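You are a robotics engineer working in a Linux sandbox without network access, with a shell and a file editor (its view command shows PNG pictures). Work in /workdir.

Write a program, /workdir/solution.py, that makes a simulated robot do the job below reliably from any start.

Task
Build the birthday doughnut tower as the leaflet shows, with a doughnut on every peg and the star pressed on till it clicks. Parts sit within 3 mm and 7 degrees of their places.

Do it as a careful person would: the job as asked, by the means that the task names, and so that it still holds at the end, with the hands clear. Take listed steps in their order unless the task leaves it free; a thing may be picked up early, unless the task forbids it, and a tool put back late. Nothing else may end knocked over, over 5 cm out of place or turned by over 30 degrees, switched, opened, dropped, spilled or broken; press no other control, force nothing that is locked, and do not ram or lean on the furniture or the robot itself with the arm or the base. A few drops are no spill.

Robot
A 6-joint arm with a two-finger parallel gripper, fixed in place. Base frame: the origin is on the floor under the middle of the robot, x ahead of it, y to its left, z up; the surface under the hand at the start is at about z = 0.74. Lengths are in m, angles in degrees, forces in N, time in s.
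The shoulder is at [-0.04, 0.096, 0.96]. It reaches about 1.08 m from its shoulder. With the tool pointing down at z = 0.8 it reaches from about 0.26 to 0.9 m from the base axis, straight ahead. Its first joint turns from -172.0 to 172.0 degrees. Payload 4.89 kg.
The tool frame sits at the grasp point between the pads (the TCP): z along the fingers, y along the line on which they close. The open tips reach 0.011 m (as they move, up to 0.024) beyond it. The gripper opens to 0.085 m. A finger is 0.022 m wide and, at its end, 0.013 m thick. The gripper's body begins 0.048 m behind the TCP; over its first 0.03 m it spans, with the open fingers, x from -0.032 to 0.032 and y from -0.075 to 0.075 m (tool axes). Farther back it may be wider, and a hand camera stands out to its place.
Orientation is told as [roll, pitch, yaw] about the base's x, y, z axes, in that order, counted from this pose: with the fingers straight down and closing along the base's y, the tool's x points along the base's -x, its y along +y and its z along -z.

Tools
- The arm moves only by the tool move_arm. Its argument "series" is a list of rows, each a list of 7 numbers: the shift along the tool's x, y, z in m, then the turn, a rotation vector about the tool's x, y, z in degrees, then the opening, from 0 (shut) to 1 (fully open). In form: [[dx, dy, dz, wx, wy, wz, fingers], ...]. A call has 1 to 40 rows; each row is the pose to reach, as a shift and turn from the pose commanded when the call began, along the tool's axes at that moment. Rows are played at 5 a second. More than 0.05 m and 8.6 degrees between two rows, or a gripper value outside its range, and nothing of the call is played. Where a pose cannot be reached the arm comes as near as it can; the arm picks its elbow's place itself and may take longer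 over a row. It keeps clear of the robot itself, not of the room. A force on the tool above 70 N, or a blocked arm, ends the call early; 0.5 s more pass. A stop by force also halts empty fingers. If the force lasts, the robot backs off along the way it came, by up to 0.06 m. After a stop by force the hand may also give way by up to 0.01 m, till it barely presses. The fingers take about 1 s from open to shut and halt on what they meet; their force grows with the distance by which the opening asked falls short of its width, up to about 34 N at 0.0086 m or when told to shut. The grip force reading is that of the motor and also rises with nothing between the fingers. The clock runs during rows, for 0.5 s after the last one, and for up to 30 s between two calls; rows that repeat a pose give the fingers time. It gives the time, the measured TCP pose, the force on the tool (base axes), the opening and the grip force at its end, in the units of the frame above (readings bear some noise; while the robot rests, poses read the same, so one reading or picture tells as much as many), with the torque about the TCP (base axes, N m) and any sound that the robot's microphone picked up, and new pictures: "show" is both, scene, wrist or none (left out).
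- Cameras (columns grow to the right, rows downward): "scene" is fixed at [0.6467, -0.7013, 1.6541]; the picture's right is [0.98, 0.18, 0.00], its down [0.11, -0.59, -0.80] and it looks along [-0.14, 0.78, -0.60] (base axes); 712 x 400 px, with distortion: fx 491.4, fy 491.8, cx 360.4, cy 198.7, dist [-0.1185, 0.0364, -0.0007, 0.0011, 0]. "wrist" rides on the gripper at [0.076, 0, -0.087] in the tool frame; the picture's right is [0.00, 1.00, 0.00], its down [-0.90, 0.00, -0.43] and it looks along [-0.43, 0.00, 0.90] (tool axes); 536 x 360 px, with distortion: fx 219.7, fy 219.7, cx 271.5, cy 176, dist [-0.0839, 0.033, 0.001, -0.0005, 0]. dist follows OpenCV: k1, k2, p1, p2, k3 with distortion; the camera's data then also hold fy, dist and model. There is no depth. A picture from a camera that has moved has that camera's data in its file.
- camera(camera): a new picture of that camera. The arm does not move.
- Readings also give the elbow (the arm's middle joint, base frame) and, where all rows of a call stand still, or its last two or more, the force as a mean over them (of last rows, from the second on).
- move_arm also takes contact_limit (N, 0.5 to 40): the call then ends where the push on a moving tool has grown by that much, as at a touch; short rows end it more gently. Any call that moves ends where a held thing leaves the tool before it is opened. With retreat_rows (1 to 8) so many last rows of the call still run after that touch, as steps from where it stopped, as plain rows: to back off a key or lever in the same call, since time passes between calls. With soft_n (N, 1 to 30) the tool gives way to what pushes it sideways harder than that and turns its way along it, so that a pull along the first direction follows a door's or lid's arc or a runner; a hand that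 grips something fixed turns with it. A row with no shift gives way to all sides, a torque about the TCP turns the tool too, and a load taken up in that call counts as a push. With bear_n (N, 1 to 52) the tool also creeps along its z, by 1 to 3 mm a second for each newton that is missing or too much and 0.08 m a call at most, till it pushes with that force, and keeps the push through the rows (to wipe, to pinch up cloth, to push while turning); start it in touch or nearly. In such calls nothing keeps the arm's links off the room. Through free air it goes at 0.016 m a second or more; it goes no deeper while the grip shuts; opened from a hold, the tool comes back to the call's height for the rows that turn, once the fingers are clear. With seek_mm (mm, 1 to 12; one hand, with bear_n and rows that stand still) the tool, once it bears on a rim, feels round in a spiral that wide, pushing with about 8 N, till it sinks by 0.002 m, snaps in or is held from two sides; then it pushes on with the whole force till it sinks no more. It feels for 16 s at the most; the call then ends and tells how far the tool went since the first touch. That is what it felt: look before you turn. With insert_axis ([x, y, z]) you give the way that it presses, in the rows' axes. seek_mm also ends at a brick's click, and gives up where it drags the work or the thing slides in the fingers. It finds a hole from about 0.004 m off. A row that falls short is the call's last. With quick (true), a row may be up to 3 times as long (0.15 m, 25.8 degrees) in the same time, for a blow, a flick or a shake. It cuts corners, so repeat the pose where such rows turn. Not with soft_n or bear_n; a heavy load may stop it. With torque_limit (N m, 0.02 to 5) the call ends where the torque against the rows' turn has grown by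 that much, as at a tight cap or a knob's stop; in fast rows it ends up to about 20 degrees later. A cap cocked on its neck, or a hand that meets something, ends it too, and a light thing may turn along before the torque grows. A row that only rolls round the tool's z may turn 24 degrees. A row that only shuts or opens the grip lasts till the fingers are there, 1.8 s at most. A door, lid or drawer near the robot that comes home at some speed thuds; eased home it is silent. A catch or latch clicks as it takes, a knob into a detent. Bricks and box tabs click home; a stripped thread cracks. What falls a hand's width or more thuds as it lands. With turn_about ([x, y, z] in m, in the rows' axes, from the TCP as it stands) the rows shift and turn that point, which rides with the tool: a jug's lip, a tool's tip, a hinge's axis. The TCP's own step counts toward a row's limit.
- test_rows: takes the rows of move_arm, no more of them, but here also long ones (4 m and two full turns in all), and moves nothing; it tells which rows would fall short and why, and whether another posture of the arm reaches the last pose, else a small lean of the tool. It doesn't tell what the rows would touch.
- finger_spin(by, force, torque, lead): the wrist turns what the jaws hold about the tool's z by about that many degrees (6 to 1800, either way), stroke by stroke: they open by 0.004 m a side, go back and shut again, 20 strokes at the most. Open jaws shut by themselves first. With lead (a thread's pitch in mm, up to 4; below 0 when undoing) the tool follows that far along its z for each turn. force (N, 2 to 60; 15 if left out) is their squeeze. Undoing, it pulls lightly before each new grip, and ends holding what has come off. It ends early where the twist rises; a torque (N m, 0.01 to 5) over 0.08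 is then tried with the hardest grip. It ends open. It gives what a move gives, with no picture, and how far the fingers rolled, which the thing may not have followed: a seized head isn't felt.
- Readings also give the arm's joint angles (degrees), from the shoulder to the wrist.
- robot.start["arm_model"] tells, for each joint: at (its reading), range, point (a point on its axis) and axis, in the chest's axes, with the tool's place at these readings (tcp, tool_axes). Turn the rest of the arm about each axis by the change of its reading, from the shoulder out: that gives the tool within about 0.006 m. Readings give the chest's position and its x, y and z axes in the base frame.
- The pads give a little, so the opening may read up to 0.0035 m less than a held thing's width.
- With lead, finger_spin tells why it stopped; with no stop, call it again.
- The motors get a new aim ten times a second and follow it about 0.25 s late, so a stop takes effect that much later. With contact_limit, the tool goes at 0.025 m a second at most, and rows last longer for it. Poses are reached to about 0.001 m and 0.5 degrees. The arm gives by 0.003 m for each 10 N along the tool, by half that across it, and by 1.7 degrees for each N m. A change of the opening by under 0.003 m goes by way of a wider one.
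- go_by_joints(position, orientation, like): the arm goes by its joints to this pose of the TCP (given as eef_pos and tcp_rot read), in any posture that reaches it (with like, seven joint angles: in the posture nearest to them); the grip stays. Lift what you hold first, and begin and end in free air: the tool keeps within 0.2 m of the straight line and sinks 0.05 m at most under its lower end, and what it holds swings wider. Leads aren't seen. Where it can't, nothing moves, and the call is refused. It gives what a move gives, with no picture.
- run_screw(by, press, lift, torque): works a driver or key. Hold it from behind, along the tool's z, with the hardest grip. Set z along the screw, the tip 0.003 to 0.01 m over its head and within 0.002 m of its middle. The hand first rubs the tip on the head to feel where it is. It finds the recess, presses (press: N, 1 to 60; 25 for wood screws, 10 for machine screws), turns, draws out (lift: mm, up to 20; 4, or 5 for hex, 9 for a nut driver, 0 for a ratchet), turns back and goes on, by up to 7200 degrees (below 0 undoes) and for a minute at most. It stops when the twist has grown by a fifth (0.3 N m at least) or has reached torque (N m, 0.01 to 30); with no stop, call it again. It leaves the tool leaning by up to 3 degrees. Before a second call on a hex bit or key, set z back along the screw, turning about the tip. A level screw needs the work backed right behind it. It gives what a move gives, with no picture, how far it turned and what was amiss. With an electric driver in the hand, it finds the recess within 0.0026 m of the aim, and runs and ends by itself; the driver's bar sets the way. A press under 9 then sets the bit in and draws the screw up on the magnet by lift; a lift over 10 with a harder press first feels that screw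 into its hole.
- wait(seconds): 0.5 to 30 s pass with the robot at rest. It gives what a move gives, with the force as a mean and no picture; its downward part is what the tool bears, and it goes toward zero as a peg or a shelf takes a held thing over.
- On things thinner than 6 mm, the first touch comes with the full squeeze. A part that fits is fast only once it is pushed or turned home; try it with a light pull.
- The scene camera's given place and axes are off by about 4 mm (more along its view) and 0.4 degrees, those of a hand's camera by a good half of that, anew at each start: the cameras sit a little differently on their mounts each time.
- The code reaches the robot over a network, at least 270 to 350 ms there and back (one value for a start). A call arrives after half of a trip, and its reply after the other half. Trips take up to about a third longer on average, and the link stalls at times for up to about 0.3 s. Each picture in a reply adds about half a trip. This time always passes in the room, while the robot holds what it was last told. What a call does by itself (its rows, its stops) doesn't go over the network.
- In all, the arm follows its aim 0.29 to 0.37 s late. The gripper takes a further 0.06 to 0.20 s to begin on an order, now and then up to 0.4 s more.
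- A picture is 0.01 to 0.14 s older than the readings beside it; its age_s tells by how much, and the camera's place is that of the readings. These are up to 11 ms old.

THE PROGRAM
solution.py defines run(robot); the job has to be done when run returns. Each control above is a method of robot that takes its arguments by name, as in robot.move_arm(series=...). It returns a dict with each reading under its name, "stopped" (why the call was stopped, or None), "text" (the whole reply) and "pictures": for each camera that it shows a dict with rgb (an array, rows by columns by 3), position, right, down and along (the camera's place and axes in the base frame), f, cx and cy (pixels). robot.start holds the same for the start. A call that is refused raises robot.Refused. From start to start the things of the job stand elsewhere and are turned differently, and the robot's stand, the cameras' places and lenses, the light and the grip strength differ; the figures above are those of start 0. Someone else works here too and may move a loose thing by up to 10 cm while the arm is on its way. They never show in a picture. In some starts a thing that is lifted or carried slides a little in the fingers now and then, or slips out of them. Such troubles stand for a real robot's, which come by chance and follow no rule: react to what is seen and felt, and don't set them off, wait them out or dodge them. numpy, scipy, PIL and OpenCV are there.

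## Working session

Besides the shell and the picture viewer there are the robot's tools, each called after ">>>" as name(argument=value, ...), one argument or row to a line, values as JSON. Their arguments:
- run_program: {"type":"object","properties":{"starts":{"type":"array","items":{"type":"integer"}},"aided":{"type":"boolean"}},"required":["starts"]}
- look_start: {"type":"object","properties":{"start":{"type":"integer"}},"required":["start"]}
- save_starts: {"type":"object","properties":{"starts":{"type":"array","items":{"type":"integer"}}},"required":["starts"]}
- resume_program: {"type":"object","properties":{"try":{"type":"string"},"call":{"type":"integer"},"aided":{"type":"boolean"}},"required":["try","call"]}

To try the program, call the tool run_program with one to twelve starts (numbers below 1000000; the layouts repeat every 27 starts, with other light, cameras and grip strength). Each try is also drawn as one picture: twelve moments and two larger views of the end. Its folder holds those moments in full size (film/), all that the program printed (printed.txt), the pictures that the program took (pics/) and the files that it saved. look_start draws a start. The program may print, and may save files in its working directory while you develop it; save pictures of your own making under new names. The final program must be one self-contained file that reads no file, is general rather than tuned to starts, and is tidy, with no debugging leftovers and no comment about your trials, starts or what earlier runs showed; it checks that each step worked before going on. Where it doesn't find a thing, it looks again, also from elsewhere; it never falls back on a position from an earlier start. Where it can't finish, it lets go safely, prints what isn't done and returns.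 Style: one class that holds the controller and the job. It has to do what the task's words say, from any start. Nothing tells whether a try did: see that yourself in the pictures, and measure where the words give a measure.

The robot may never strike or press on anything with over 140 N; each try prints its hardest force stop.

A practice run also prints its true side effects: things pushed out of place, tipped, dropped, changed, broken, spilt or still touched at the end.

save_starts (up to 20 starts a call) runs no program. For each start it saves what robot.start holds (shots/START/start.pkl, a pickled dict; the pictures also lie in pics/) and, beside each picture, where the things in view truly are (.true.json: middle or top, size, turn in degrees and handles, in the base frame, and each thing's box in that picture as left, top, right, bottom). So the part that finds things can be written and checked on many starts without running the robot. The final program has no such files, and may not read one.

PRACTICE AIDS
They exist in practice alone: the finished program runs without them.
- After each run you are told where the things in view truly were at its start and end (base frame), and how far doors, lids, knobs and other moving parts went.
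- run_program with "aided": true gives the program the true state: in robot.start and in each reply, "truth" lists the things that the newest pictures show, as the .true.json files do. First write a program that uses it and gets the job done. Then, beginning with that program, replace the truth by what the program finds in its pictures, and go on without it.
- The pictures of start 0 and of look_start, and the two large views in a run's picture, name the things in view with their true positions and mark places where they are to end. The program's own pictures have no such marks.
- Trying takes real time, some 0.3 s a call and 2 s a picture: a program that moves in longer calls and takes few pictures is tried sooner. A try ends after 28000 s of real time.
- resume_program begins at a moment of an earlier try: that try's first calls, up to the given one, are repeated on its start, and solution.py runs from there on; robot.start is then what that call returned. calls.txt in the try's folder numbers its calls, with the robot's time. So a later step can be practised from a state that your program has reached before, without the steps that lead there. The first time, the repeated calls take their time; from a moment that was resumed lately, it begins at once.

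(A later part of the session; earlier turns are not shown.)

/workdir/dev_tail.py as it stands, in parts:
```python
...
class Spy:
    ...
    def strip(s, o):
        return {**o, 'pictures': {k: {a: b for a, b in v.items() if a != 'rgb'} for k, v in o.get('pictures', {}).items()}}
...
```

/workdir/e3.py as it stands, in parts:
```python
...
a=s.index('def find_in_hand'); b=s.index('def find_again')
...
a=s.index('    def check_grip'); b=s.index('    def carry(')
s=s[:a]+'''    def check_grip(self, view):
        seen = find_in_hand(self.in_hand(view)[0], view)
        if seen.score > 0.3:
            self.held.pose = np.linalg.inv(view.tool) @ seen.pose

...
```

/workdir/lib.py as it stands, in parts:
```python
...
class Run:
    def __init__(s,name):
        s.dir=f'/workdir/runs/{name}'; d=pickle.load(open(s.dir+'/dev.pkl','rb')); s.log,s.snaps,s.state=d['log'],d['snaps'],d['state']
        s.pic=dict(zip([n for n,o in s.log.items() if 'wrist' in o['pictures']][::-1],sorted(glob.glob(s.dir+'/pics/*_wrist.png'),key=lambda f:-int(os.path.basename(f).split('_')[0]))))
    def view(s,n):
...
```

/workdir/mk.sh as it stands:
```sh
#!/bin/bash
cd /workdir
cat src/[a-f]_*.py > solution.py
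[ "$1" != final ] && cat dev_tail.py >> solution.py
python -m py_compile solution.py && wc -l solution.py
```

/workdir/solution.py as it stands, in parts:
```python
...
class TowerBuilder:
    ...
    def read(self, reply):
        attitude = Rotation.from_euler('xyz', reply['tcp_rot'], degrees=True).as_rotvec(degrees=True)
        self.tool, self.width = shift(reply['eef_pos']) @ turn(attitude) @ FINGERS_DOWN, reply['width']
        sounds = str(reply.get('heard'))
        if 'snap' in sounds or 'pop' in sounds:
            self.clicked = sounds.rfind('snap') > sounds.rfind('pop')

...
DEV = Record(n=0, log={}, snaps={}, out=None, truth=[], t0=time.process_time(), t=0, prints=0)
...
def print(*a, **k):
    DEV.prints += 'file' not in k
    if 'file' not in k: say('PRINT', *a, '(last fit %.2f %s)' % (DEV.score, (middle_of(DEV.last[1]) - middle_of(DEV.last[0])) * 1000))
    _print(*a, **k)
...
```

```bash
cd /workdir && ./mk.sh final && awk 'length>120{print FNR}' solution.py; python - <<'E'
import ast,re
s=open('solution.py').read(); t=ast.parse(s)
names=[n.name for n in ast.walk(t) if isinstance(n,ast.FunctionDef)]+[x.id for n in t.body if isinstance(n,ast.Assign) for y in n.targets for x in ast.walk(y) if isinstance(x,ast.Name)]+[a.asname or a.name for n in t.body if isinstance(n,(ast.Import,ast.ImportFrom)) for a in n.names]
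print([n for n in names if len(re.findall(r'\b'+n+r'\b',s))<2])
print(re.findall(r'.*(?:truth|open\(|DEV|pickle|TODO).*',s))
E
cp solution.py v/final_a.py
```

```text
1637 solution.py
['__init__']
[]
```

>>> run_program(
  starts=[1000,1001,1003,1008,1010,1012,1013,1017,1020,1023,1024,1026],
)

```text
start 1000: the program ran to its end; ended at 1430 s after 492 calls; force stops 0; side effects: none; picture: runs/019_start1000/film.png
truly, at the start (base frame, m): round tower base middle [0.509, 0.382, 0.758], turned -45.0 degrees; long pillar middle [0.699, 0.432, 0.783], turned -140.0 degrees; middle plate middle [0.757, 0.255, 0.762], turned -45.0 degrees; short pillar middle [0.488, 0.164, 0.752], turned 168.0 degrees; top plate middle [0.615, 0.091, 0.788], turned 137.0 degrees; chocolate doughnut middle [0.196, 0.566, 0.755], turned -172.0 degrees; chocolate doughnut middle [0.301, 0.566, 0.755], turned 93.0 degrees; chocolate doughnut middle [0.41, 0.923, 0.751], turned -49.0 degrees; chocolate doughnut middle [0.458, 0.619, 0.755], turned -150.0 degrees; chocolate doughnut middle [0.301, 0.462, 0.755], turned -66.0 degrees; chocolate doughnut middle [0.341, 0.707, 0.755], turned -14.0 degrees; chocolate doughnut middle [0.196, 0.671, 0.755], turned -13.0 degrees; chocolate doughnut middle [0.114, 0.746, 0.751], turned 128.0 degrees; pink doughnut middle [0.144, 0.619, 0.755], turned 135.0 degrees; pink doughnut middle [0.353, 0.514, 0.755], turned 146.0 degrees; pink doughnut middle [0.229, 0.903, 0.751], turned 93.0 degrees
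truly, at the end (base frame, m): round tower base middle [0.509, 0.382, 0.758], turned -45.0 degrees; long pillar middle [0.51, 0.382, 0.799], turned -135.0 degrees; middle plate middle [0.51, 0.382, 0.821], turned -44.0 degrees; short pillar middle [0.509, 0.382, 0.851], turned -44.0 degrees; top plate middle [0.509, 0.381, 0.899], turned 136.0 degrees; chocolate doughnut middle [0.592, 0.347, 0.767], turned 119.0 degrees; chocolate doughnut middle [0.475, 0.298, 0.767], turned 25.0 degrees; chocolate doughnut middle [0.592, 0.416, 0.767], turned 2.0 degrees; chocolate doughnut middle [0.475, 0.465, 0.767], turned -150.0 degrees; chocolate doughnut middle [0.427, 0.415, 0.767], turned -119.0 degrees; chocolate doughnut middle [0.426, 0.347, 0.767], turned 20.0 degrees; chocolate doughnut middle [0.544, 0.464, 0.767], turned -74.0 degrees; chocolate doughnut middle [0.543, 0.298, 0.767], turned 71.0 degrees; pink doughnut middle [0.457, 0.38, 0.825], turned 95.0 degrees; pink doughnut middle [0.563, 0.381, 0.825], turned -167.0 degrees; pink doughnut middle [0.51, 0.328, 0.825], turned 85.0 degrees
The tower is built, and the star has clicked.

start 1001: the program ran to its end; ended at 1503 s after 507 calls; force stops 0; side effects: none; picture: runs/019_start1001/film.png
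truly, at the start (base frame, m): round tower base middle [0.58, 0.382, 0.758], turned -45.0 degrees; long pillar middle [0.738, 0.518, 0.783], turned 56.0 degrees; middle plate middle [0.838, 0.265, 0.762], turned -48.0 degrees; short pillar middle [0.604, 0.137, 0.752], turned 162.0 degrees; top plate middle [0.738, 0.073, 0.788], turned -160.0 degrees; chocolate doughnut middle [0.151, 0.733, 0.751], turned -123.0 degrees; chocolate doughnut middle [0.371, 0.566, 0.755], turned 93.0 degrees; chocolate doughnut middle [0.358, 0.711, 0.755], turned 162.0 degrees; chocolate doughnut middle [0.528, 0.619, 0.755], turned -150.0 degrees; chocolate doughnut middle [0.371, 0.462, 0.755], turned -66.0 degrees; chocolate doughnut middle [0.326, 0.879, 0.751], turned -32.0 degrees; chocolate doughnut middle [0.202, 0.798, 0.751], turned 34.0 degrees; chocolate doughnut middle [0.598, 0.798, 0.751], turned -5.0 degrees; pink doughnut middle [0.214, 0.619, 0.755], turned 135.0 degrees; pink doughnut middle [0.424, 0.514, 0.755], turned 146.0 degrees; pink doughnut middle [0.457, 0.864, 0.751], turned 150.0 degrees
truly, at the end (base frame, m): round tower base middle [0.58, 0.382, 0.758], turned -45.0 degrees; middle plate middle [0.581, 0.382, 0.821], turned -45.0 degrees; short pillar middle [0.581, 0.382, 0.851], turned 44.0 degrees; top plate middle [0.58, 0.382, 0.899], turned -135.0 degrees; chocolate doughnut middle [0.614, 0.299, 0.767], turned 180.0 degrees; chocolate doughnut middle [0.614, 0.465, 0.767], turned 27.0 degrees; chocolate doughnut middle [0.662, 0.347, 0.767], turned 127.0 degrees; chocolate doughnut middle [0.545, 0.465, 0.767], turned 130.0 degrees; chocolate doughnut middle [0.496, 0.347, 0.767], turned -128.0 degrees; chocolate doughnut middle [0.544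, 0.298, 0.767], turned -100.0 degrees; chocolate doughnut middle [0.497, 0.416, 0.767], turned -66.0 degrees; chocolate doughnut middle [0.663, 0.418, 0.767], turned -107.0 degrees; pink doughnut middle [0.632, 0.382, 0.825], turned 95.0 degrees; pink doughnut middle [0.526, 0.382, 0.825], turned -170.0 degrees; pink doughnut middle [0.58, 0.328, 0.825], turned 169.0 degrees; pink doughnut middle [0.58, 0.436, 0.825], turned -170.0 degrees
Setback: the chocolate is not where it was.
The tower is built, and the star has clicked.

start 1003: the program ran to its end; ended at 1494 s after 513 calls; force stops 0; side effects: none; picture: runs/019_start1003/film.png
truly, at the start (base frame, m): round tower base middle [0.425, 0.371, 0.758], turned -50.0 degrees; long pillar middle [0.573, 0.471, 0.783], turned -14.0 degrees; middle plate middle [0.717, 0.252, 0.762], turned 28.0 degrees; short pillar middle [0.41, 0.185, 0.752], turned -169.0 degrees; top plate middle [0.692, 0.045, 0.779], turned 73.0 degrees; chocolate doughnut middle [0.125, 0.566, 0.755], turned -172.0 degrees; chocolate doughnut middle [-0.017, 0.672, 0.751], turned -53.0 degrees; chocolate doughnut middle [0.226, 0.733, 0.755], turned 96.0 degrees; chocolate doughnut middle [0.154, 0.862, 0.751], turned 162.0 degrees; chocolate doughnut middle [0.23, 0.462, 0.755], turned -66.0 degrees; chocolate doughnut middle [0.463, 0.825, 0.751], turned 29.0 degrees; chocolate doughnut middle [0.125, 0.671, 0.755], turned -13.0 degrees; chocolate doughnut middle [0.282, 0.619, 0.755], turned -55.0 degrees; pink doughnut middle [0.073, 0.619, 0.755], turned 135.0 degrees; pink doughnut middle [0.282, 0.514, 0.755], turned 146.0 degrees; pink doughnut middle [0.491, 0.573, 0.751], turned 150.0 degrees
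truly, at the end (base frame, m): round tower base middle [0.425, 0.371, 0.758], turned -50.0 degrees; middle plate middle [0.425, 0.371, 0.821], turned 129.0 degrees; short pillar middle [0.425, 0.372, 0.851], turned 39.0 degrees; top plate middle [0.425, 0.371, 0.899], turned 130.0 degrees; chocolate doughnut middle [0.344, 0.413, 0.767], turned 143.0 degrees; chocolate doughnut middle [0.383, 0.292, 0.767], turned -115.0 degrees; chocolate doughnut middle [0.451, 0.286, 0.767], turned 31.0 degrees; chocolate doughnut middle [0.339, 0.343, 0.767], turned 171.0 degrees; chocolate doughnut middle [0.397, 0.457, 0.767], turned -118.0 degrees; chocolate doughnut middle [0.51, 0.398, 0.767], turned 57.0 degrees; chocolate doughnut middle [0.504, 0.331, 0.767], turned -70.0 degrees; chocolate doughnut middle [0.466, 0.452, 0.767], turned -48.0 degrees; pink doughnut middle [0.371, 0.377, 0.825], turned 81.0 degrees; pink doughnut middle [0.476, 0.365, 0.825], turned 57.0 degrees; pink doughnut middle [0.43, 0.425, 0.825], turned -170.0 degrees; pink doughnut middle [0.42, 0.319, 0.825], turned -16.0 degrees
Setback: the long pillar slipped out of the fingers.
Setback: the fingers did not get the chocolate.
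Setback: the middle plate slipped out of the fingers.
The tower is built, and the star has clicked.

start 1008: the program ran to its end; ended at 1411 s after 479 calls; force stops 0; side effects: none; picture: runs/019_start1008/film.png
truly, at the start (base frame, m): round tower base middle [0.544, 0.342, 0.758], turned -134.0 degrees; long pillar middle [0.762, 0.154, 0.792], turned 158.0 degrees; middle plate middle [0.944, 0.229, 0.762], turned -59.0 degrees; short pillar middle [0.628, 0.112, 0.761], turned -152.0 degrees; top plate middle [0.815, 0.062, 0.788], turned -120.0 degrees; chocolate doughnut middle [0.267, 0.566, 0.755], turned -172.0 degrees; chocolate doughnut middle [0.57, 0.843, 0.751], turned -77.0 degrees; chocolate doughnut middle [0.45, 0.93, 0.751], turned 132.0 degrees; chocolate doughnut middle [0.697, 0.461, 0.751], turned 116.0 degrees; chocolate doughnut middle [0.18, 0.786, 0.751], turned 21.0 degrees; chocolate doughnut middle [0.407, 0.589, 0.755], turned 164.0 degrees; chocolate doughnut middle [0.29, 0.9, 0.751], turned 43.0 degrees; pink doughnut middle [0.214, 0.619, 0.755], turned 135.0 degrees; pink doughnut middle [0.368, 0.45, 0.755], turned -31.0 degrees; pink doughnut middle [0.341, 0.717, 0.755], turned 38.0 degrees; pink doughnut middle [0.476, 0.671, 0.755], turned 157.0 degrees
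truly, at the end (base frame, m): round tower base middle [0.544, 0.342, 0.758], turned -134.0 degrees; middle plate middle [0.543, 0.342, 0.821], turned -44.0 degrees; short pillar middle [0.544, 0.342, 0.851], turned -135.0 degrees; top plate middle [0.543, 0.342, 0.899], turned -134.0 degrees; chocolate doughnut middle [0.51, 0.258, 0.767], turned 113.0 degrees; chocolate doughnut middle [0.625, 0.378, 0.767], turned 161.0 degrees; chocolate doughnut middle [0.46, 0.306, 0.767], turned 8.0 degrees; chocolate doughnut middle [0.58, 0.259, 0.767], turned 93.0 degrees; chocolate doughnut middle [0.458, 0.374, 0.767], turned 129.0 degrees; chocolate doughnut middle [0.626, 0.309, 0.767], turned -61.0 degrees; chocolate doughnut middle [0.576, 0.426, 0.767], turned 145.0 degrees; chocolate doughnut middle [0.506, 0.423, 0.767], turned -21.0 degrees; pink doughnut middle [0.596, 0.344, 0.825], turned 91.0 degrees; pink doughnut middle [0.49, 0.341, 0.825], turned -83.0 degrees; pink doughnut middle [0.541, 0.395, 0.825], turned 71.0 degrees; pink doughnut middle [0.545, 0.289, 0.825], turned -161.0 degrees
Setback: the fingers did not get the chocolate.
Setback: the chocolate does not seem to sit in its place.
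The tower is built, and the star has clicked.

start 1010: the program ran to its end; ended at 1449 s after 511 calls; force stops 0; side effects: none; picture: runs/019_start1010/film.png
truly, at the start (base frame, m): round tower base middle [0.417, 0.454, 0.758], turned -44.0 degrees; long pillar middle [0.719, 0.429, 0.792], turned -8.0 degrees; middle plate middle [0.784, 0.328, 0.762], turned -42.0 degrees; short pillar middle [0.759, 0.195, 0.752], turned -17.0 degrees; top plate middle [0.649, 0.111, 0.783], turned -19.0 degrees; chocolate doughnut middle [0.345, 0.944, 0.751], turned 136.0 degrees; chocolate doughnut middle [0.23, 0.637, 0.755], turned 93.0 degrees; chocolate doughnut middle [0.177, 0.794, 0.755], turned -161.0 degrees; chocolate doughnut middle [0.387, 0.689, 0.755], turned -150.0 degrees; chocolate doughnut middle [0.543, 0.597, 0.751], turned -91.0 degrees; chocolate doughnut middle [0.23, 0.846, 0.755], turned 51.0 degrees; chocolate doughnut middle [0.113, 0.924, 0.751], turned -105.0 degrees; chocolate doughnut middle [0.282, 0.689, 0.755], turned -55.0 degrees; pink doughnut middle [0.035, 0.866, 0.751], turned -139.0 degrees; pink doughnut middle [0.282, 0.585, 0.755], turned 146.0 degrees; pink doughnut middle [0.23, 0.742, 0.755], turned -108.0 degrees
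truly, at the end (base frame, m): round tower base middle [0.417, 0.454, 0.758], turned -44.0 degrees; middle plate middle [0.417, 0.455, 0.821], turned -45.0 degrees; top plate middle [0.417, 0.453, 0.899], turned 48.0 degrees; chocolate doughnut middle [0.499, 0.489, 0.767], turned -168.0 degrees; chocolate doughnut middle [0.381, 0.536, 0.767], turned 50.0 degrees; chocolate doughnut middle [0.5, 0.421, 0.767], turned -129.0 degrees; chocolate doughnut middle [0.383, 0.37, 0.767], turned 156.0 degrees; chocolate doughnut middle [0.452, 0.371, 0.767], turned -108.0 degrees; chocolate doughnut middle [0.449, 0.537, 0.767], turned 72.0 degrees; chocolate doughnut middle [0.334, 0.419, 0.767], turned -89.0 degrees; chocolate doughnut middle [0.333, 0.488, 0.767], turned -93.0 degrees; pink doughnut middle [0.416, 0.507, 0.825], turned -156.0 degrees; pink doughnut middle [0.469, 0.454, 0.825], turned 71.0 degrees; pink doughnut middle [0.418, 0.401, 0.825], turned -136.0 degrees; pink doughnut middle [0.364, 0.453, 0.825], turned 100.0 degrees; white doughnut middle [0.416, 0.453, 0.912], turned 59.0 degrees
The tower is built, and the star has clicked.

start 1012: the program ran to its end; ended at 1389 s after 499 calls; force stops 0; side effects: none; picture: runs/019_start1012/film.png
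truly, at the start (base frame, m): round tower base middle [0.418, 0.447, 0.758], turned -43.0 degrees; long pillar middle [0.639, 0.511, 0.752], turned 120.0 degrees; middle plate middle [0.685, 0.273, 0.762], turned 57.0 degrees; short pillar middle [0.545, 0.208, 0.77], turned 137.0 degrees; top plate middle [0.582, 0.087, 0.783], turned 53.0 degrees; chocolate doughnut middle [0.076, 0.677, 0.755], turned 147.0 degrees; chocolate doughnut middle [0.23, 0.637, 0.755], turned 93.0 degrees; chocolate doughnut middle [0.274, 0.91, 0.751], turned -131.0 degrees; chocolate doughnut middle [0.387, 0.689, 0.755], turned -150.0 degrees; chocolate doughnut middle [0.23, 0.532, 0.755], turned -66.0 degrees; chocolate doughnut middle [0.23, 0.846, 0.755], turned 51.0 degrees; chocolate doughnut middle [0.09, 0.87, 0.751], turned -75.0 degrees; chocolate doughnut middle [0.282, 0.689, 0.755], turned -55.0 degrees; pink doughnut middle [0.035, 0.776, 0.751], turned 76.0 degrees; pink doughnut middle [0.282, 0.585, 0.755], turned 146.0 degrees; pink doughnut middle [0.23, 0.742, 0.755], turned -108.0 degrees
truly, at the end (base frame, m): round tower base middle [0.418, 0.447, 0.758], turned -43.0 degrees; middle plate middle [0.418, 0.448, 0.821], turned 47.0 degrees; top plate middle [0.419, 0.447, 0.899], turned 138.0 degrees; chocolate doughnut middle [0.502, 0.414, 0.767], turned 107.0 degrees; chocolate doughnut middle [0.334, 0.479, 0.767], turned 50.0 degrees; chocolate doughnut middle [0.5, 0.483, 0.767], turned -85.0 degrees; chocolate doughnut middle [0.455, 0.365, 0.767], turned -174.0 degrees; chocolate doughnut middle [0.381, 0.529, 0.767], turned -114.0 degrees; chocolate doughnut middle [0.451, 0.531, 0.767], turned -19.0 degrees; chocolate doughnut middle [0.336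, 0.41, 0.767], turned -54.0 degrees; chocolate doughnut middle [0.386, 0.363, 0.767], turned -107.0 degrees; pink doughnut middle [0.418, 0.5, 0.825], turned 71.0 degrees; pink doughnut middle [0.472, 0.448, 0.825], turned 74.0 degrees; pink doughnut middle [0.366, 0.445, 0.825], turned -134.0 degrees; pink doughnut middle [0.42, 0.394, 0.825], turned -48.0 degrees; white doughnut middle [0.418, 0.447, 0.889], turned -150.0 degrees
The tower is built, and the star has clicked.

start 1013: the program ran to its end; ended at 1377 s after 464 calls; force stops 0; side effects: none; picture: runs/019_start1013/film.png
truly, at the start (base frame, m): round tower base middle [0.454, 0.411, 0.758], turned -46.0 degrees; long pillar middle [0.736, 0.062, 0.783], turned -108.0 degrees; middle plate middle [0.775, 0.247, 0.762], turned 45.0 degrees; short pillar middle [0.678, 0.477, 0.761], turned -144.0 degrees; top plate middle [0.641, 0.076, 0.788], turned 134.0 degrees; chocolate doughnut middle [0.161, 0.602, 0.755], turned -172.0 degrees; chocolate doughnut middle [0.265, 0.602, 0.755], turned 93.0 degrees; chocolate doughnut middle [0.213, 0.759, 0.755], turned -161.0 degrees; chocolate doughnut middle [0.422, 0.654, 0.755], turned -150.0 degrees; chocolate doughnut middle [0.322, 0.532, 0.755], turned -142.0 degrees; chocolate doughnut middle [0.265, 0.811, 0.755], turned 51.0 degrees; chocolate doughnut middle [0.067, 0.81, 0.751], turned -144.0 degrees; chocolate doughnut middle [0.51, 0.827, 0.751], turned 133.0 degrees; pink doughnut middle [0.108, 0.654, 0.755], turned 135.0 degrees; pink doughnut middle [0.225, 0.929, 0.751], turned -47.0 degrees; pink doughnut middle [0.352, 0.869, 0.751], turned 10.0 degrees
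truly, at the end (base frame, m): round tower base middle [0.454, 0.411, 0.758], turned -46.0 degrees; middle plate middle [0.456, 0.411, 0.821], turned 44.0 degrees; short pillar middle [0.454, 0.411, 0.851], turned -135.0 degrees; top plate middle [0.454, 0.411, 0.899], turned 135.0 degrees; chocolate doughnut middle [0.536, 0.375, 0.767], turned 122.0 degrees; chocolate doughnut middle [0.372, 0.446, 0.767], turned 51.0 degrees; chocolate doughnut middle [0.487, 0.327, 0.767], turned -139.0 degrees; chocolate doughnut middle [0.421, 0.495, 0.767], turned 168.0 degrees; chocolate doughnut middle [0.37, 0.377, 0.767], turned -160.0 degrees; chocolate doughnut middle [0.417, 0.329, 0.767], turned -18.0 degrees; chocolate doughnut middle [0.49, 0.494, 0.767], turned 103.0 degrees; chocolate doughnut middle [0.539, 0.444, 0.767], turned -122.0 degrees; pink doughnut middle [0.402, 0.412, 0.825], turned 99.0 degrees; pink doughnut middle [0.454, 0.357, 0.825], turned -36.0 degrees; pink doughnut middle [0.456, 0.464, 0.825], turned 30.0 degrees; pink doughnut middle [0.507, 0.41, 0.825], turned 131.0 degrees
The tower is built, and the star has clicked.

start 1017: the program ran to its end; ended at 1402 s after 468 calls; force stops 0; side effects: none; picture: runs/019_start1017/film.png
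truly, at the start (base frame, m): round tower base middle [0.362, 0.446, 0.758], turned -48.0 degrees; long pillar middle [0.502, 0.188, 0.792], turned -92.0 degrees; middle plate middle [0.703, 0.243, 0.762], turned -132.0 degrees; short pillar middle [0.596, 0.435, 0.77], turned 148.0 degrees; top plate middle [0.571, 0.084, 0.782], turned 12.0 degrees; chocolate doughnut middle [0.054, 0.637, 0.755], turned -172.0 degrees; chocolate doughnut middle [-0.044, 0.852, 0.751], turned 118.0 degrees; chocolate doughnut middle [0.366, 0.883, 0.751], turned -76.0 degrees; chocolate doughnut middle [0.316, 0.689, 0.755], turned -150.0 degrees; chocolate doughnut middle [0.057, 0.766, 0.755], turned -17.0 degrees; chocolate doughnut middle [-0.119, 0.746, 0.751], turned 31.0 degrees; chocolate doughnut middle [0.1, 0.961, 0.751], turned -37.0 degrees; chocolate doughnut middle [0.211, 0.689, 0.755], turned -55.0 degrees; pink doughnut middle [0.002, 0.689, 0.755], turned 135.0 degrees; pink doughnut middle [0.252, 0.607, 0.755], turned 180.0 degrees; pink doughnut middle [0.159, 0.742, 0.755], turned -108.0 degrees
truly, at the end (base frame, m): round tower base middle [0.362, 0.446, 0.758], turned -48.0 degrees; middle plate middle [0.363, 0.447, 0.821], turned -139.0 degrees; top plate middle [0.362, 0.447, 0.899], turned 37.0 degrees; chocolate doughnut middle [0.442, 0.408, 0.767], turned 133.0 degrees; chocolate doughnut middle [0.4, 0.528, 0.767], turned 33.0 degrees; chocolate doughnut middle [0.323, 0.366, 0.767], turned -148.0 degrees; chocolate doughnut middle [0.277, 0.416, 0.767], turned 150.0 degrees; chocolate doughnut middle [0.28, 0.485, 0.767], turned -27.0 degrees; chocolate doughnut middle [0.391, 0.361, 0.767], turned -22.0 degrees; chocolate doughnut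 middle [0.447, 0.476, 0.767], turned -2.0 degrees; chocolate doughnut middle [0.332, 0.531, 0.767], turned -97.0 degrees; pink doughnut middle [0.309, 0.451, 0.825], turned 96.0 degrees; pink doughnut middle [0.366, 0.5, 0.825], turned 93.0 degrees; pink doughnut middle [0.414, 0.445, 0.825], turned 176.0 degrees; pink doughnut middle [0.359, 0.394, 0.825], turned 176.0 degrees; white doughnut middle [0.362, 0.447, 0.889], turned -145.0 degrees
Setback: the star does not seem to sit in its place.
The tower is built, and the star has clicked.

start 1020: the program ran to its end; ended at 1293 s after 456 calls; force stops 0; side effects: none; picture: runs/019_start1020/film.png
truly, at the start (base frame, m): round tower base middle [0.474, 0.488, 0.758], turned -45.0 degrees; long pillar middle [0.526, 0.296, 0.792], turned 31.0 degrees; middle plate middle [0.736, 0.37, 0.762], turned -44.0 degrees; short pillar middle [0.67, 0.533, 0.761], turned -102.0 degrees; top plate middle [0.675, 0.122, 0.783], turned -46.0 degrees; chocolate doughnut middle [0.161, 0.672, 0.755], turned -172.0 degrees; chocolate doughnut middle [0.178, 0.959, 0.751], turned 175.0 degrees; chocolate doughnut middle [0.258, 0.818, 0.755], turned 87.0 degrees; chocolate doughnut middle [0.579, 0.63, 0.751], turned 143.0 degrees; chocolate doughnut middle [0.433, 0.726, 0.755], turned -54.0 degrees; chocolate doughnut middle [0.399, 0.929, 0.751], turned 105.0 degrees; chocolate doughnut middle [0.161, 0.777, 0.755], turned -13.0 degrees; chocolate doughnut middle [0.317, 0.725, 0.755], turned -55.0 degrees; pink doughnut middle [0.108, 0.725, 0.755], turned 135.0 degrees; pink doughnut middle [0.317, 0.62, 0.755], turned 146.0 degrees; pink doughnut middle [0.087, 0.86, 0.751], turned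 -70.0 degrees
truly, at the end (base frame, m): round tower base middle [0.474, 0.488, 0.758], turned -45.0 degrees; middle plate middle [0.474, 0.489, 0.821], turned -45.0 degrees; short pillar middle [0.474, 0.489, 0.851], turned -45.0 degrees; top plate middle [0.474, 0.49, 0.899], turned -45.0 degrees; chocolate doughnut middle [0.439, 0.571, 0.767], turned 142.0 degrees; chocolate doughnut middle [0.391, 0.452, 0.767], turned -168.0 degrees; chocolate doughnut middle [0.507, 0.571, 0.767], turned 41.0 degrees; chocolate doughnut middle [0.507, 0.405, 0.767], turned 144.0 degrees; chocolate doughnut middle [0.556, 0.453, 0.767], turned -126.0 degrees; chocolate doughnut middle [0.558, 0.522, 0.767], turned 151.0 degrees; chocolate doughnut middle [0.39, 0.522, 0.767], turned -60.0 degrees; chocolate doughnut middle [0.439, 0.404, 0.767], turned -83.0 degrees; pink doughnut middle [0.473, 0.435, 0.825], turned 95.0 degrees; pink doughnut middle [0.527, 0.489, 0.825], turned 64.0 degrees; pink doughnut middle [0.474, 0.54, 0.825], turned -67.0 degrees; pink doughnut middle [0.42, 0.489, 0.825], turned 101.0 degrees
Setback: the middle plate is not where it was.
The tower is built, and the star has clicked.

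start 1023: the program ran to its end; ended at 1350 s after 472 calls; force stops 0; side effects: none; picture: runs/019_start1023/film.png
truly, at the start (base frame, m): round tower base middle [0.474, 0.488, 0.758], turned -45.0 degrees; long pillar middle [0.613, 0.466, 0.759], turned 50.0 degrees; middle plate middle [0.726, 0.362, 0.762], turned -44.0 degrees; short pillar middle [0.631, 0.18, 0.77], turned -176.0 degrees; top plate middle [0.525, 0.269, 0.788], turned 128.0 degrees; chocolate doughnut middle [0.306, 0.863, 0.755], turned 7.0 degrees; chocolate doughnut middle [0.265, 0.672, 0.755], turned 93.0 degrees; chocolate doughnut middle [0.151, 0.944, 0.751], turned -127.0 degrees; chocolate doughnut middle [0.422, 0.725, 0.755], turned -150.0 degrees; chocolate doughnut middle [0.272, 0.554, 0.755], turned 136.0 degrees; chocolate doughnut middle [0.503, 0.898, 0.751], turned -58.0 degrees; chocolate doughnut middle [0.161, 0.777, 0.755], turned -13.0 degrees; chocolate doughnut middle [0.317, 0.725, 0.755], turned -55.0 degrees; pink doughnut middle [0.108, 0.725, 0.755], turned 135.0 degrees; pink doughnut middle [0.317, 0.62, 0.755], turned 146.0 degrees; pink doughnut middle [0.265, 0.777, 0.755], turned -108.0 degrees
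truly, at the end (base frame, m): round tower base middle [0.474, 0.488, 0.758], turned -45.0 degrees; middle plate middle [0.475, 0.488, 0.821], turned -46.0 degrees; top plate middle [0.475, 0.488, 0.899], turned 134.0 degrees; chocolate doughnut middle [0.508, 0.571, 0.767], turned -62.0 degrees; chocolate doughnut middle [0.39, 0.522, 0.767], turned 48.0 degrees; chocolate doughnut middle [0.558, 0.522, 0.767], turned -85.0 degrees; chocolate doughnut middle [0.508, 0.404, 0.767], turned 159.0 degrees; chocolate doughnut middle [0.439, 0.57, 0.767], turned 122.0 degrees; chocolate doughnut middle [0.391, 0.454, 0.767], turned -145.0 degrees; chocolate doughnut middle [0.557, 0.453, 0.767], turned 1.0 degrees; chocolate doughnut middle [0.44, 0.405, 0.767], turned -114.0 degrees; pink doughnut middle [0.474, 0.434, 0.825], turned 97.0 degrees; pink doughnut middle [0.528, 0.487, 0.825], turned 70.0 degrees; pink doughnut middle [0.421, 0.488, 0.825], turned -173.0 degrees; pink doughnut middle [0.476, 0.541, 0.825], turned 178.0 degrees; white doughnut middle [0.474, 0.488, 0.889], turned -132.0 degrees
Setback: the chocolate is not where it was.
The tower is built, and the star has clicked.

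start 1024: the program ran to its end; ended at 1286 s after 450 calls; force stops 0; side effects: none; picture: runs/019_start1024/film.png
truly, at the start (base frame, m): round tower base middle [0.45, 0.241, 0.758], turned -41.0 degrees; long pillar middle [0.794, 0.032, 0.783], turned 51.0 degrees; middle plate middle [0.722, 0.149, 0.762], turned -45.0 degrees; short pillar middle [0.646, 0.329, 0.761], turned 46.0 degrees; top plate middle [0.587, -0.021, 0.788], turned 53.0 degrees; chocolate doughnut middle [0.015, 0.59, 0.751], turned 100.0 degrees; chocolate doughnut middle [0.265, 0.46, 0.755], turned 93.0 degrees; chocolate doughnut middle [0.286, 0.826, 0.751], turned -4.0 degrees; chocolate doughnut middle [0.514, 0.438, 0.751], turned 62.0 degrees; chocolate doughnut middle [0.265, 0.356, 0.755], turned -66.0 degrees; chocolate doughnut middle [0.373, 0.583, 0.755], turned -38.0 degrees; chocolate doughnut middle [0.073, 0.666, 0.751], turned -165.0 degrees; chocolate doughnut middle [0.317, 0.513, 0.755], turned -55.0 degrees; pink doughnut middle [0.108, 0.513, 0.755], turned 135.0 degrees; pink doughnut middle [0.237, 0.663, 0.755], turned -64.0 degrees; pink doughnut middle [0.265, 0.565, 0.755], turned -108.0 degrees
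truly, at the end (base frame, m): round tower base middle [0.45, 0.241, 0.758], turned -41.0 degrees; middle plate middle [0.45, 0.241, 0.821], turned -42.0 degrees; short pillar middle [0.45, 0.241, 0.851], turned 49.0 degrees; top plate middle [0.45, 0.241, 0.899], turned 50.0 degrees; chocolate doughnut middle [0.476, 0.326, 0.767], turned 19.0 degrees; chocolate doughnut middle [0.368, 0.201, 0.767], turned -146.0 degrees; chocolate doughnut middle [0.534, 0.212, 0.767], turned 57.0 degrees; chocolate doughnut middle [0.363, 0.269, 0.767], turned -47.0 degrees; chocolate doughnut middle [0.42, 0.155, 0.767], turned -83.0 degrees; chocolate doughnut middle [0.529, 0.281, 0.767], turned 39.0 degrees; chocolate doughnut middle [0.488, 0.161, 0.767], turned -146.0 degrees; pink doughnut middle [0.395, 0.238, 0.825], turned 81.0 degrees; pink doughnut middle [0.452, 0.188, 0.825], turned -38.0 degrees; pink doughnut middle [0.502, 0.244, 0.825], turned -156.0 degrees; pink doughnut middle [0.446, 0.294, 0.825], turned -97.0 degrees; white doughnut middle [0.448, 0.24, 0.889], turned -153.0 degrees
The tower is built, and the star has clicked.

start 1026: the program ran to its end; ended at 1364 s after 490 calls; force stops 0; side effects: none; picture: runs/019_start1026/film.png
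truly, at the start (base frame, m): round tower base middle [0.402, 0.399, 0.758], turned 50.0 degrees; long pillar middle [0.563, 0.484, 0.783], turned -82.0 degrees; middle plate middle [0.667, 0.309, 0.762], turned -145.0 degrees; short pillar middle [0.524, 0.519, 0.761], turned 168.0 degrees; top plate middle [0.656, 0.058, 0.779], turned -118.0 degrees; chocolate doughnut middle [-0.013, 0.821, 0.751], turned 104.0 degrees; chocolate doughnut middle [0.194, 0.602, 0.755], turned 93.0 degrees; chocolate doughnut middle [0.356, 0.893, 0.751], turned 59.0 degrees; chocolate doughnut middle [0.351, 0.654, 0.755], turned -150.0 degrees; chocolate doughnut middle [0.32, 0.808, 0.751], turned -118.0 degrees; chocolate doughnut middle [0.258, 0.934, 0.751], turned -56.0 degrees; chocolate doughnut middle [0.09, 0.706, 0.755], turned -13.0 degrees; chocolate doughnut middle [0.247, 0.654, 0.755], turned -55.0 degrees; pink doughnut middle [0.037, 0.654, 0.755], turned 135.0 degrees; pink doughnut middle [0.247, 0.549, 0.755], turned 146.0 degrees; pink doughnut middle [0.194, 0.706, 0.755], turned -108.0 degrees
truly, at the end (base frame, m): round tower base middle [0.402, 0.399, 0.758], turned 50.0 degrees; middle plate middle [0.403, 0.399, 0.821], turned -131.0 degrees; top plate middle [0.402, 0.4, 0.899], turned -36.0 degrees; chocolate doughnut middle [0.36, 0.479, 0.767], turned 17.0 degrees; chocolate doughnut middle [0.373, 0.314, 0.767], turned 38.0 degrees; chocolate doughnut middle [0.323, 0.357, 0.767], turned 102.0 degrees; chocolate doughnut middle [0.315, 0.427, 0.767], turned -167.0 degrees; chocolate doughnut middle [0.442, 0.319, 0.767], turned -174.0 degrees; chocolate doughnut middle [0.482, 0.441, 0.767], turned 171.0 degrees; chocolate doughnut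 middle [0.429, 0.485, 0.767], turned -71.0 degrees; chocolate doughnut middle [0.487, 0.372, 0.767], turned -119.0 degrees; pink doughnut middle [0.399, 0.453, 0.825], turned 138.0 degrees; pink doughnut middle [0.454, 0.403, 0.825], turned 63.0 degrees; pink doughnut middle [0.406, 0.346, 0.825], turned -79.0 degrees; pink doughnut middle [0.348, 0.396, 0.825], turned -77.0 degrees; white doughnut middle [0.401, 0.4, 0.912], turned 160.0 degrees
The tower is built, and the star has clicked.
```

```bash
cd /workdir; ls runs/019_start1017 runs/019_start1017/film; tail -42 runs/019_start1017/calls.txt | cut -c1-220
```

```text
runs/019_start1017:
calls.txt
film
film.png
pics
printed.txt
solution.py

runs/019_start1017/film:
00_0s.png
01_33s.png
02_77s.png
03_158s.png
04_237s.png
05_334s.png
06_467s.png
07_651s.png
08_901s.png
09_1056s.png
10_1237s.png
11_1402s.png
427 1272.4 s move_arm
428 1276.8 s move_arm
429 1278.2 s move_arm
430 1279.9 s move_arm
431 1281.8 s move_arm
432 1283.8 s move_arm
433 1285.3 s move_arm
434 1291.6 s move_arm
435 1293.1 s move_arm
436 1298.9 s move_arm
437 1300.3 s move_arm
438 1306.2 s move_arm
439 1307.7 s move_arm
440 1316.1 s move_arm
441 1317.6 s move_arm
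442 1319.7 s move_arm
443 1323.4 s move_arm
444 1325.3 s move_arm
445 1327.5 s move_arm
446 1329.0 s move_arm
447 1335.3 s move_arm
448 1336.8 s move_arm
449 1339.1 s move_arm
450 1343.5 s move_arm
451 1345.2 s move_arm
452 1347.9 s move_arm
453 1349.8 s move_arm
454 1351.9 s move_arm
455 1353.4 s move_arm
456 1357.6 s move_arm
457 1359.1 s move_arm
458 1364.9 s move_arm
459 1366.4 s move_arm
460 1372.3 s move_arm
461 1373.8 s move_arm
462 1382.8 s move_arm
463 1384.3 s move_arm
464 1390.1 s move_arm
465 1391.6 s move_arm
466 1397.4 s move_arm
467 1398.9 s move_arm
468 1402.0 s move_arm
```

View /workdir/runs/019_start1017/film.png

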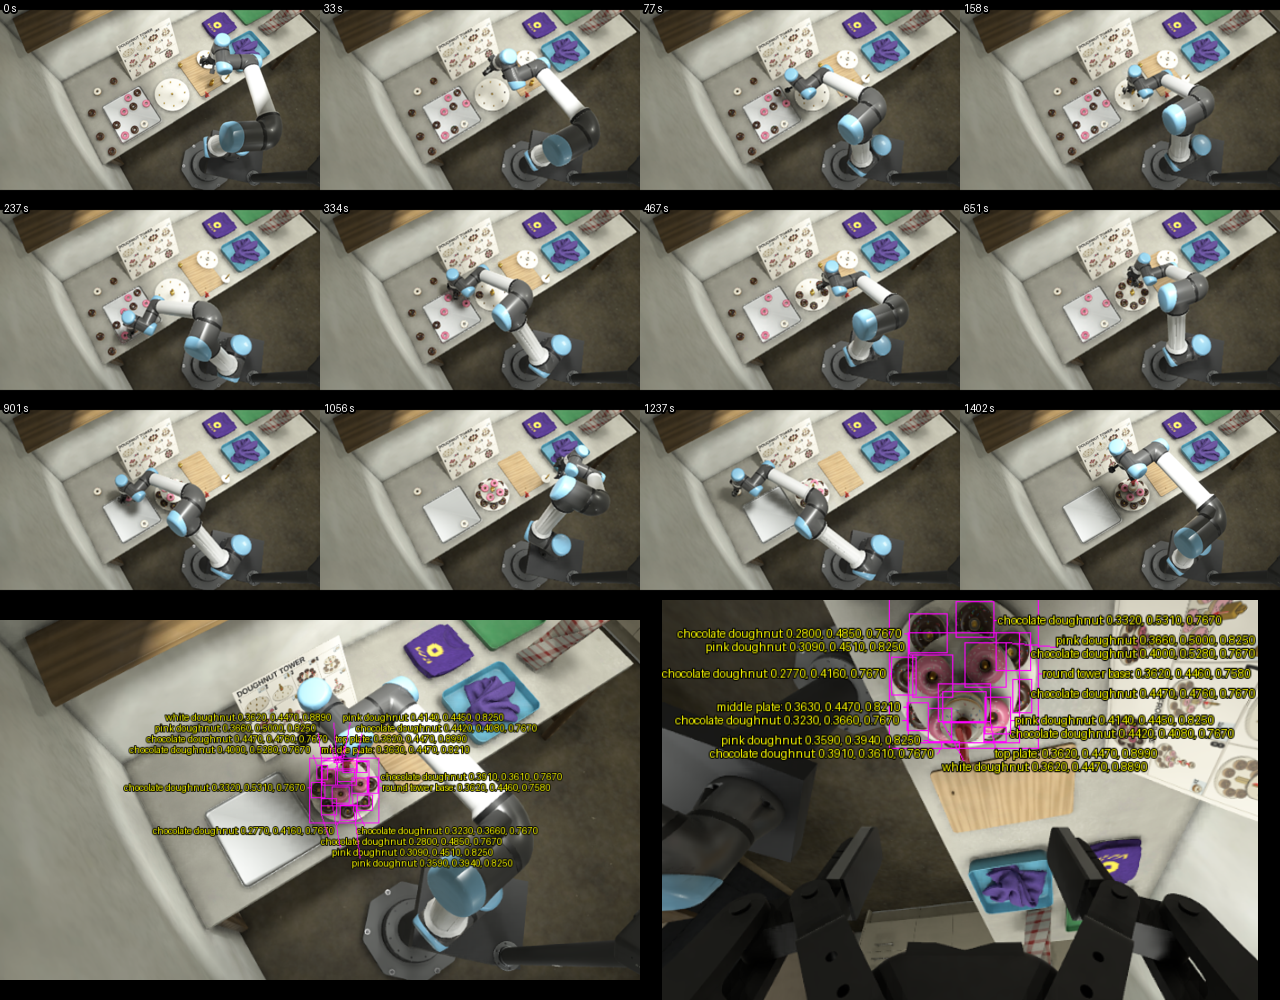

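```bash
cd /workdir && cat > t43.py <<'E'
import glob,sys,os,json,cv2,numpy as np
T=[]
for d in sorted(glob.glob('runs/%s_start*'%sys.argv[1])):
    P=sorted(glob.glob(d+'/pics/*_wrist.png'),key=lambda f:int(os.path.basename(f).split('_')[0]))[-3:]
    # the most oblique of the last three views
    def ob(f):
        j=json.load(open(f[:-4]+'.json')); return j['along'][2]
    f=max(P,key=ob); im=cv2.imread(f); h,w=im.shape[:2]
    im=cv2.resize(im[50:290,w//2-120:w//2+120],None,fx=1.35,fy=1.35,interpolation=cv2.INTER_CUBIC); cv2.putText(im,d.split('start')[1],(4,20),0,.7,(0,255,0),2); T.append(im)
T+=[T[0]*0]*(-len(T)%4)
cv2.imwrite('v/a.png',np.vstack([np.hstack(T[i:i+4]) for i in range(0,len(T),4)]))
E
python t43.py 019; ls runs/019_start1017/pics | tail -5
```

```text
519_wrist.png
521_wrist.json
521_wrist.png
523_wrist.json
523_wrist.png
```

View /workdir/v/a.png

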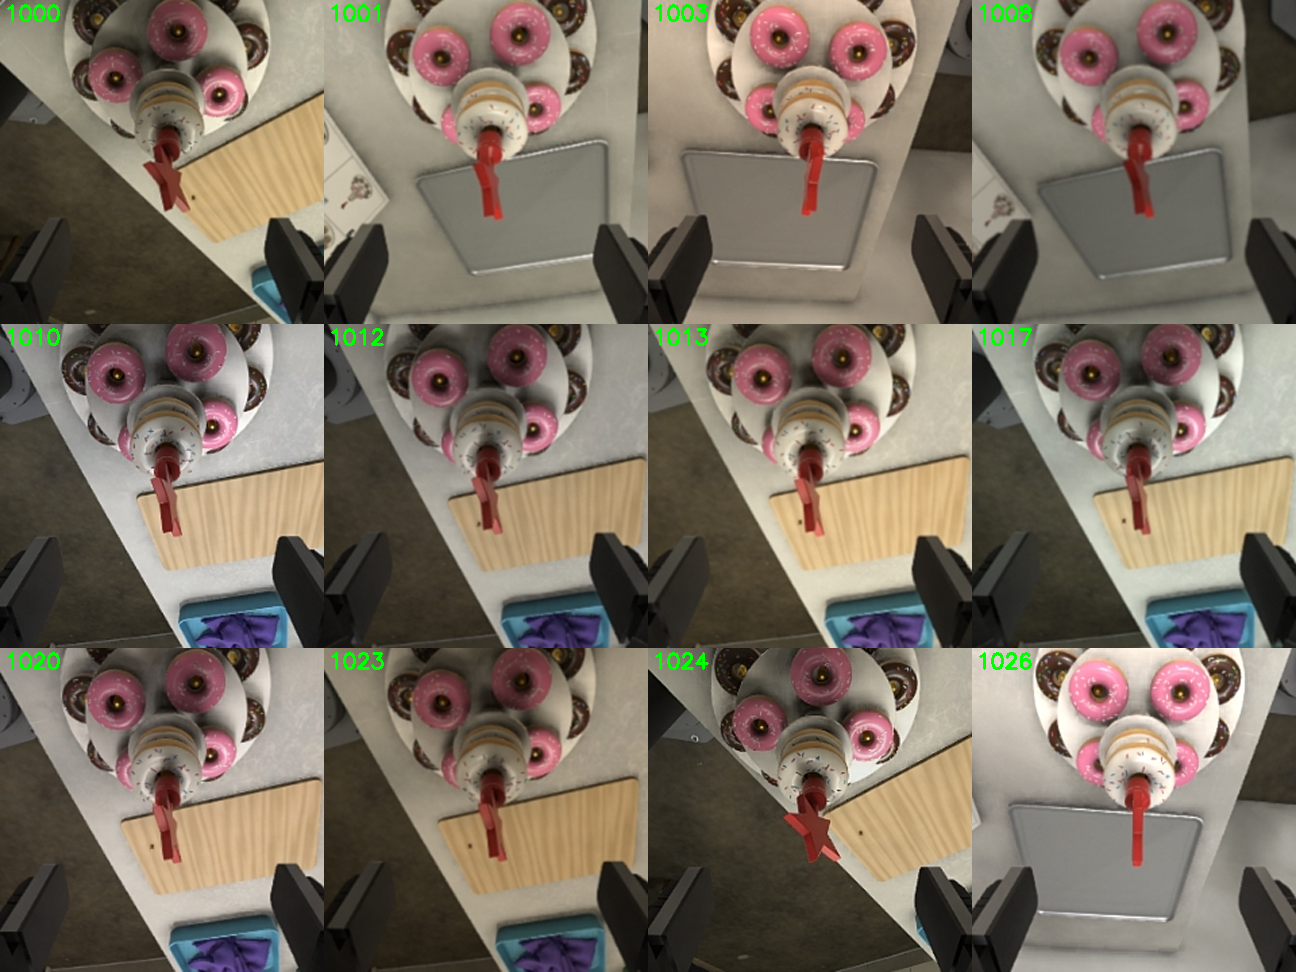

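```bash
cd /workdir && cat > chk.py <<'E'
import sys,numpy as np
# line: start | base x y yaw | square parts x y yaw ... | choc xy ... | pink xy ... | white xy ...
for l in sys.stdin:
    if not l.strip(): continue
    s,b,sq,c,p,w=[np.array(x.split(),float) for x in l.split('|')]
    R=lambda r,a0,n:b[:2]+r*np.array([[np.cos(a),np.sin(a)] for a in np.radians(b[2]+a0+np.arange(n)*360/n)])
    def off(P,Q):
        D=np.linalg.norm(P.reshape(-1,1,2)-Q,axis=2); assert len(set(D.argmin(1)))==len(D); return D.min(1).max()
    sq=sq.reshape(-1,3)
    print(int(s[0]),'stand %.1f mm %.0f deg'%(np.linalg.norm(sq[:,:2]-b[:2],axis=1).max(),abs((sq[:,2]-b[2]+45)%90-45).max()),'choc(%d) %.1f'%(len(c)/2,off(c,R(90,22.5,8))),'pink(%d) %.1f'%(len(p)/2,off(p,R(53,45,4))),'white %.1f'%np.linalg.norm(w-b[:2]) if len(w) else '')
E
python chk.py <<'E'
1000|509 382 -45|510 382 -135 510 382 -44 509 382 -44 509 381 136|592 347 475 298 592 416 475 465 427 415 426 347 544 464 543 298|457 380 563 381 510 328|
1001|580 382 -45|581 382 -45 581 382 44 580 382 -135|614 299 614 465 662 347 545 465 496 347 544 298 497 416 663 418|632 382 526 382 580 328 580 436|
1003|425 371 -50|425 371 129 425 372 39 425 371 130|344 413 383 292 451 286 339 343 397 457 510 398 504 331 466 452|371 377 476 365 430 425 420 319|
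1008|544 342 -134|543 342 -44 544 342 -135 543 342 -134|510 258 625 378 460 306 580 259 458 374 626 309 576 426 506 423|596 344 490 341 541 395 545 289|
1010|417 454 -44|417 455 -45 417 453 48|499 489 381 536 500 421 383 370 452 371 449 537 334 419 333 488|416 507 469 454 418 401 364 453|416 453
1012|418 447 -43|418 448 47 419 447 138|502 414 334 479 500 483 455 365 381 529 451 531 336 410 386 363|418 500 472 448 366 445 420 394|418 447
1013|454 411 -46|456 411 44 454 411 -135 454 411 135|536 375 372 446 487 327 421 495 370 377 417 329 490 494 539 444|402 412 454 357 456 464 507 410|
1017|362 446 -48|363 447 -139 362 447 37|442 408 400 528 323 366 277 416 280 485 391 361 447 476 332 531|309 451 366 500 414 445 359 394|362 447
1020|474 488 -45|474 489 -45 474 489 -45 474 490 -45|439 571 391 452 507 571 507 405 556 453 558 522 390 522 439 404|473 435 527 489 474 540 420 489|
1023|474 488 -45|475 488 -46 475 488 134|508 571 390 522 558 522 508 404 439 570 391 454 557 453 440 405|474 434 528 487 421 488 476 541|474 488
1024|450 241 -41|450 241 -42 450 241 49 450 241 50|476 326 368 201 534 212 363 269 420 155 529 281 488 161|395 238 452 188 502 244 446 294|448 240
1026|402 399 50|403 399 -131 402 400 -36|360 479 373 314 323 357 315 427 442 319 482 441 429 485 487 372|399 453 454 403 406 346 348 396|401 400
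E
```

```text
1000 stand 1.0 mm 1 deg choc(8) 1.8 pink(3) 2.2 
1001 stand 1.0 mm 1 deg choc(8) 1.8 pink(4) 1.0 
1003 stand 1.0 mm 1 deg choc(8) 1.8 pink(4) 2.3 
1008 stand 1.0 mm 1 deg choc(8) 2.6 pink(4) 2.1 
1010 stand 1.0 mm 2 deg choc(8) 1.2 pink(4) 1.4 white 1.4
1012 stand 1.0 mm 1 deg choc(8) 1.5 pink(4) 1.8 white 0.0
1013 stand 2.0 mm 1 deg choc(8) 1.3 pink(4) 1.4 
1017 stand 1.4 mm 5 deg choc(8) 1.4 pink(4) 2.2 white 1.0
1020 stand 2.0 mm 0 deg choc(8) 1.6 pink(4) 1.4 
1023 stand 1.0 mm 1 deg choc(8) 1.3 pink(4) 2.0 white 0.0
1024 stand 0.0 mm 1 deg choc(7) 2.6 pink(4) 2.2 white 2.2
1026 stand 1.0 mm 4 deg choc(8) 2.1 pink(4) 2.0 white 1.4
```

```bash
cd /workdir && cmp solution.py v/final_a.py && echo same
```

```text
same
```

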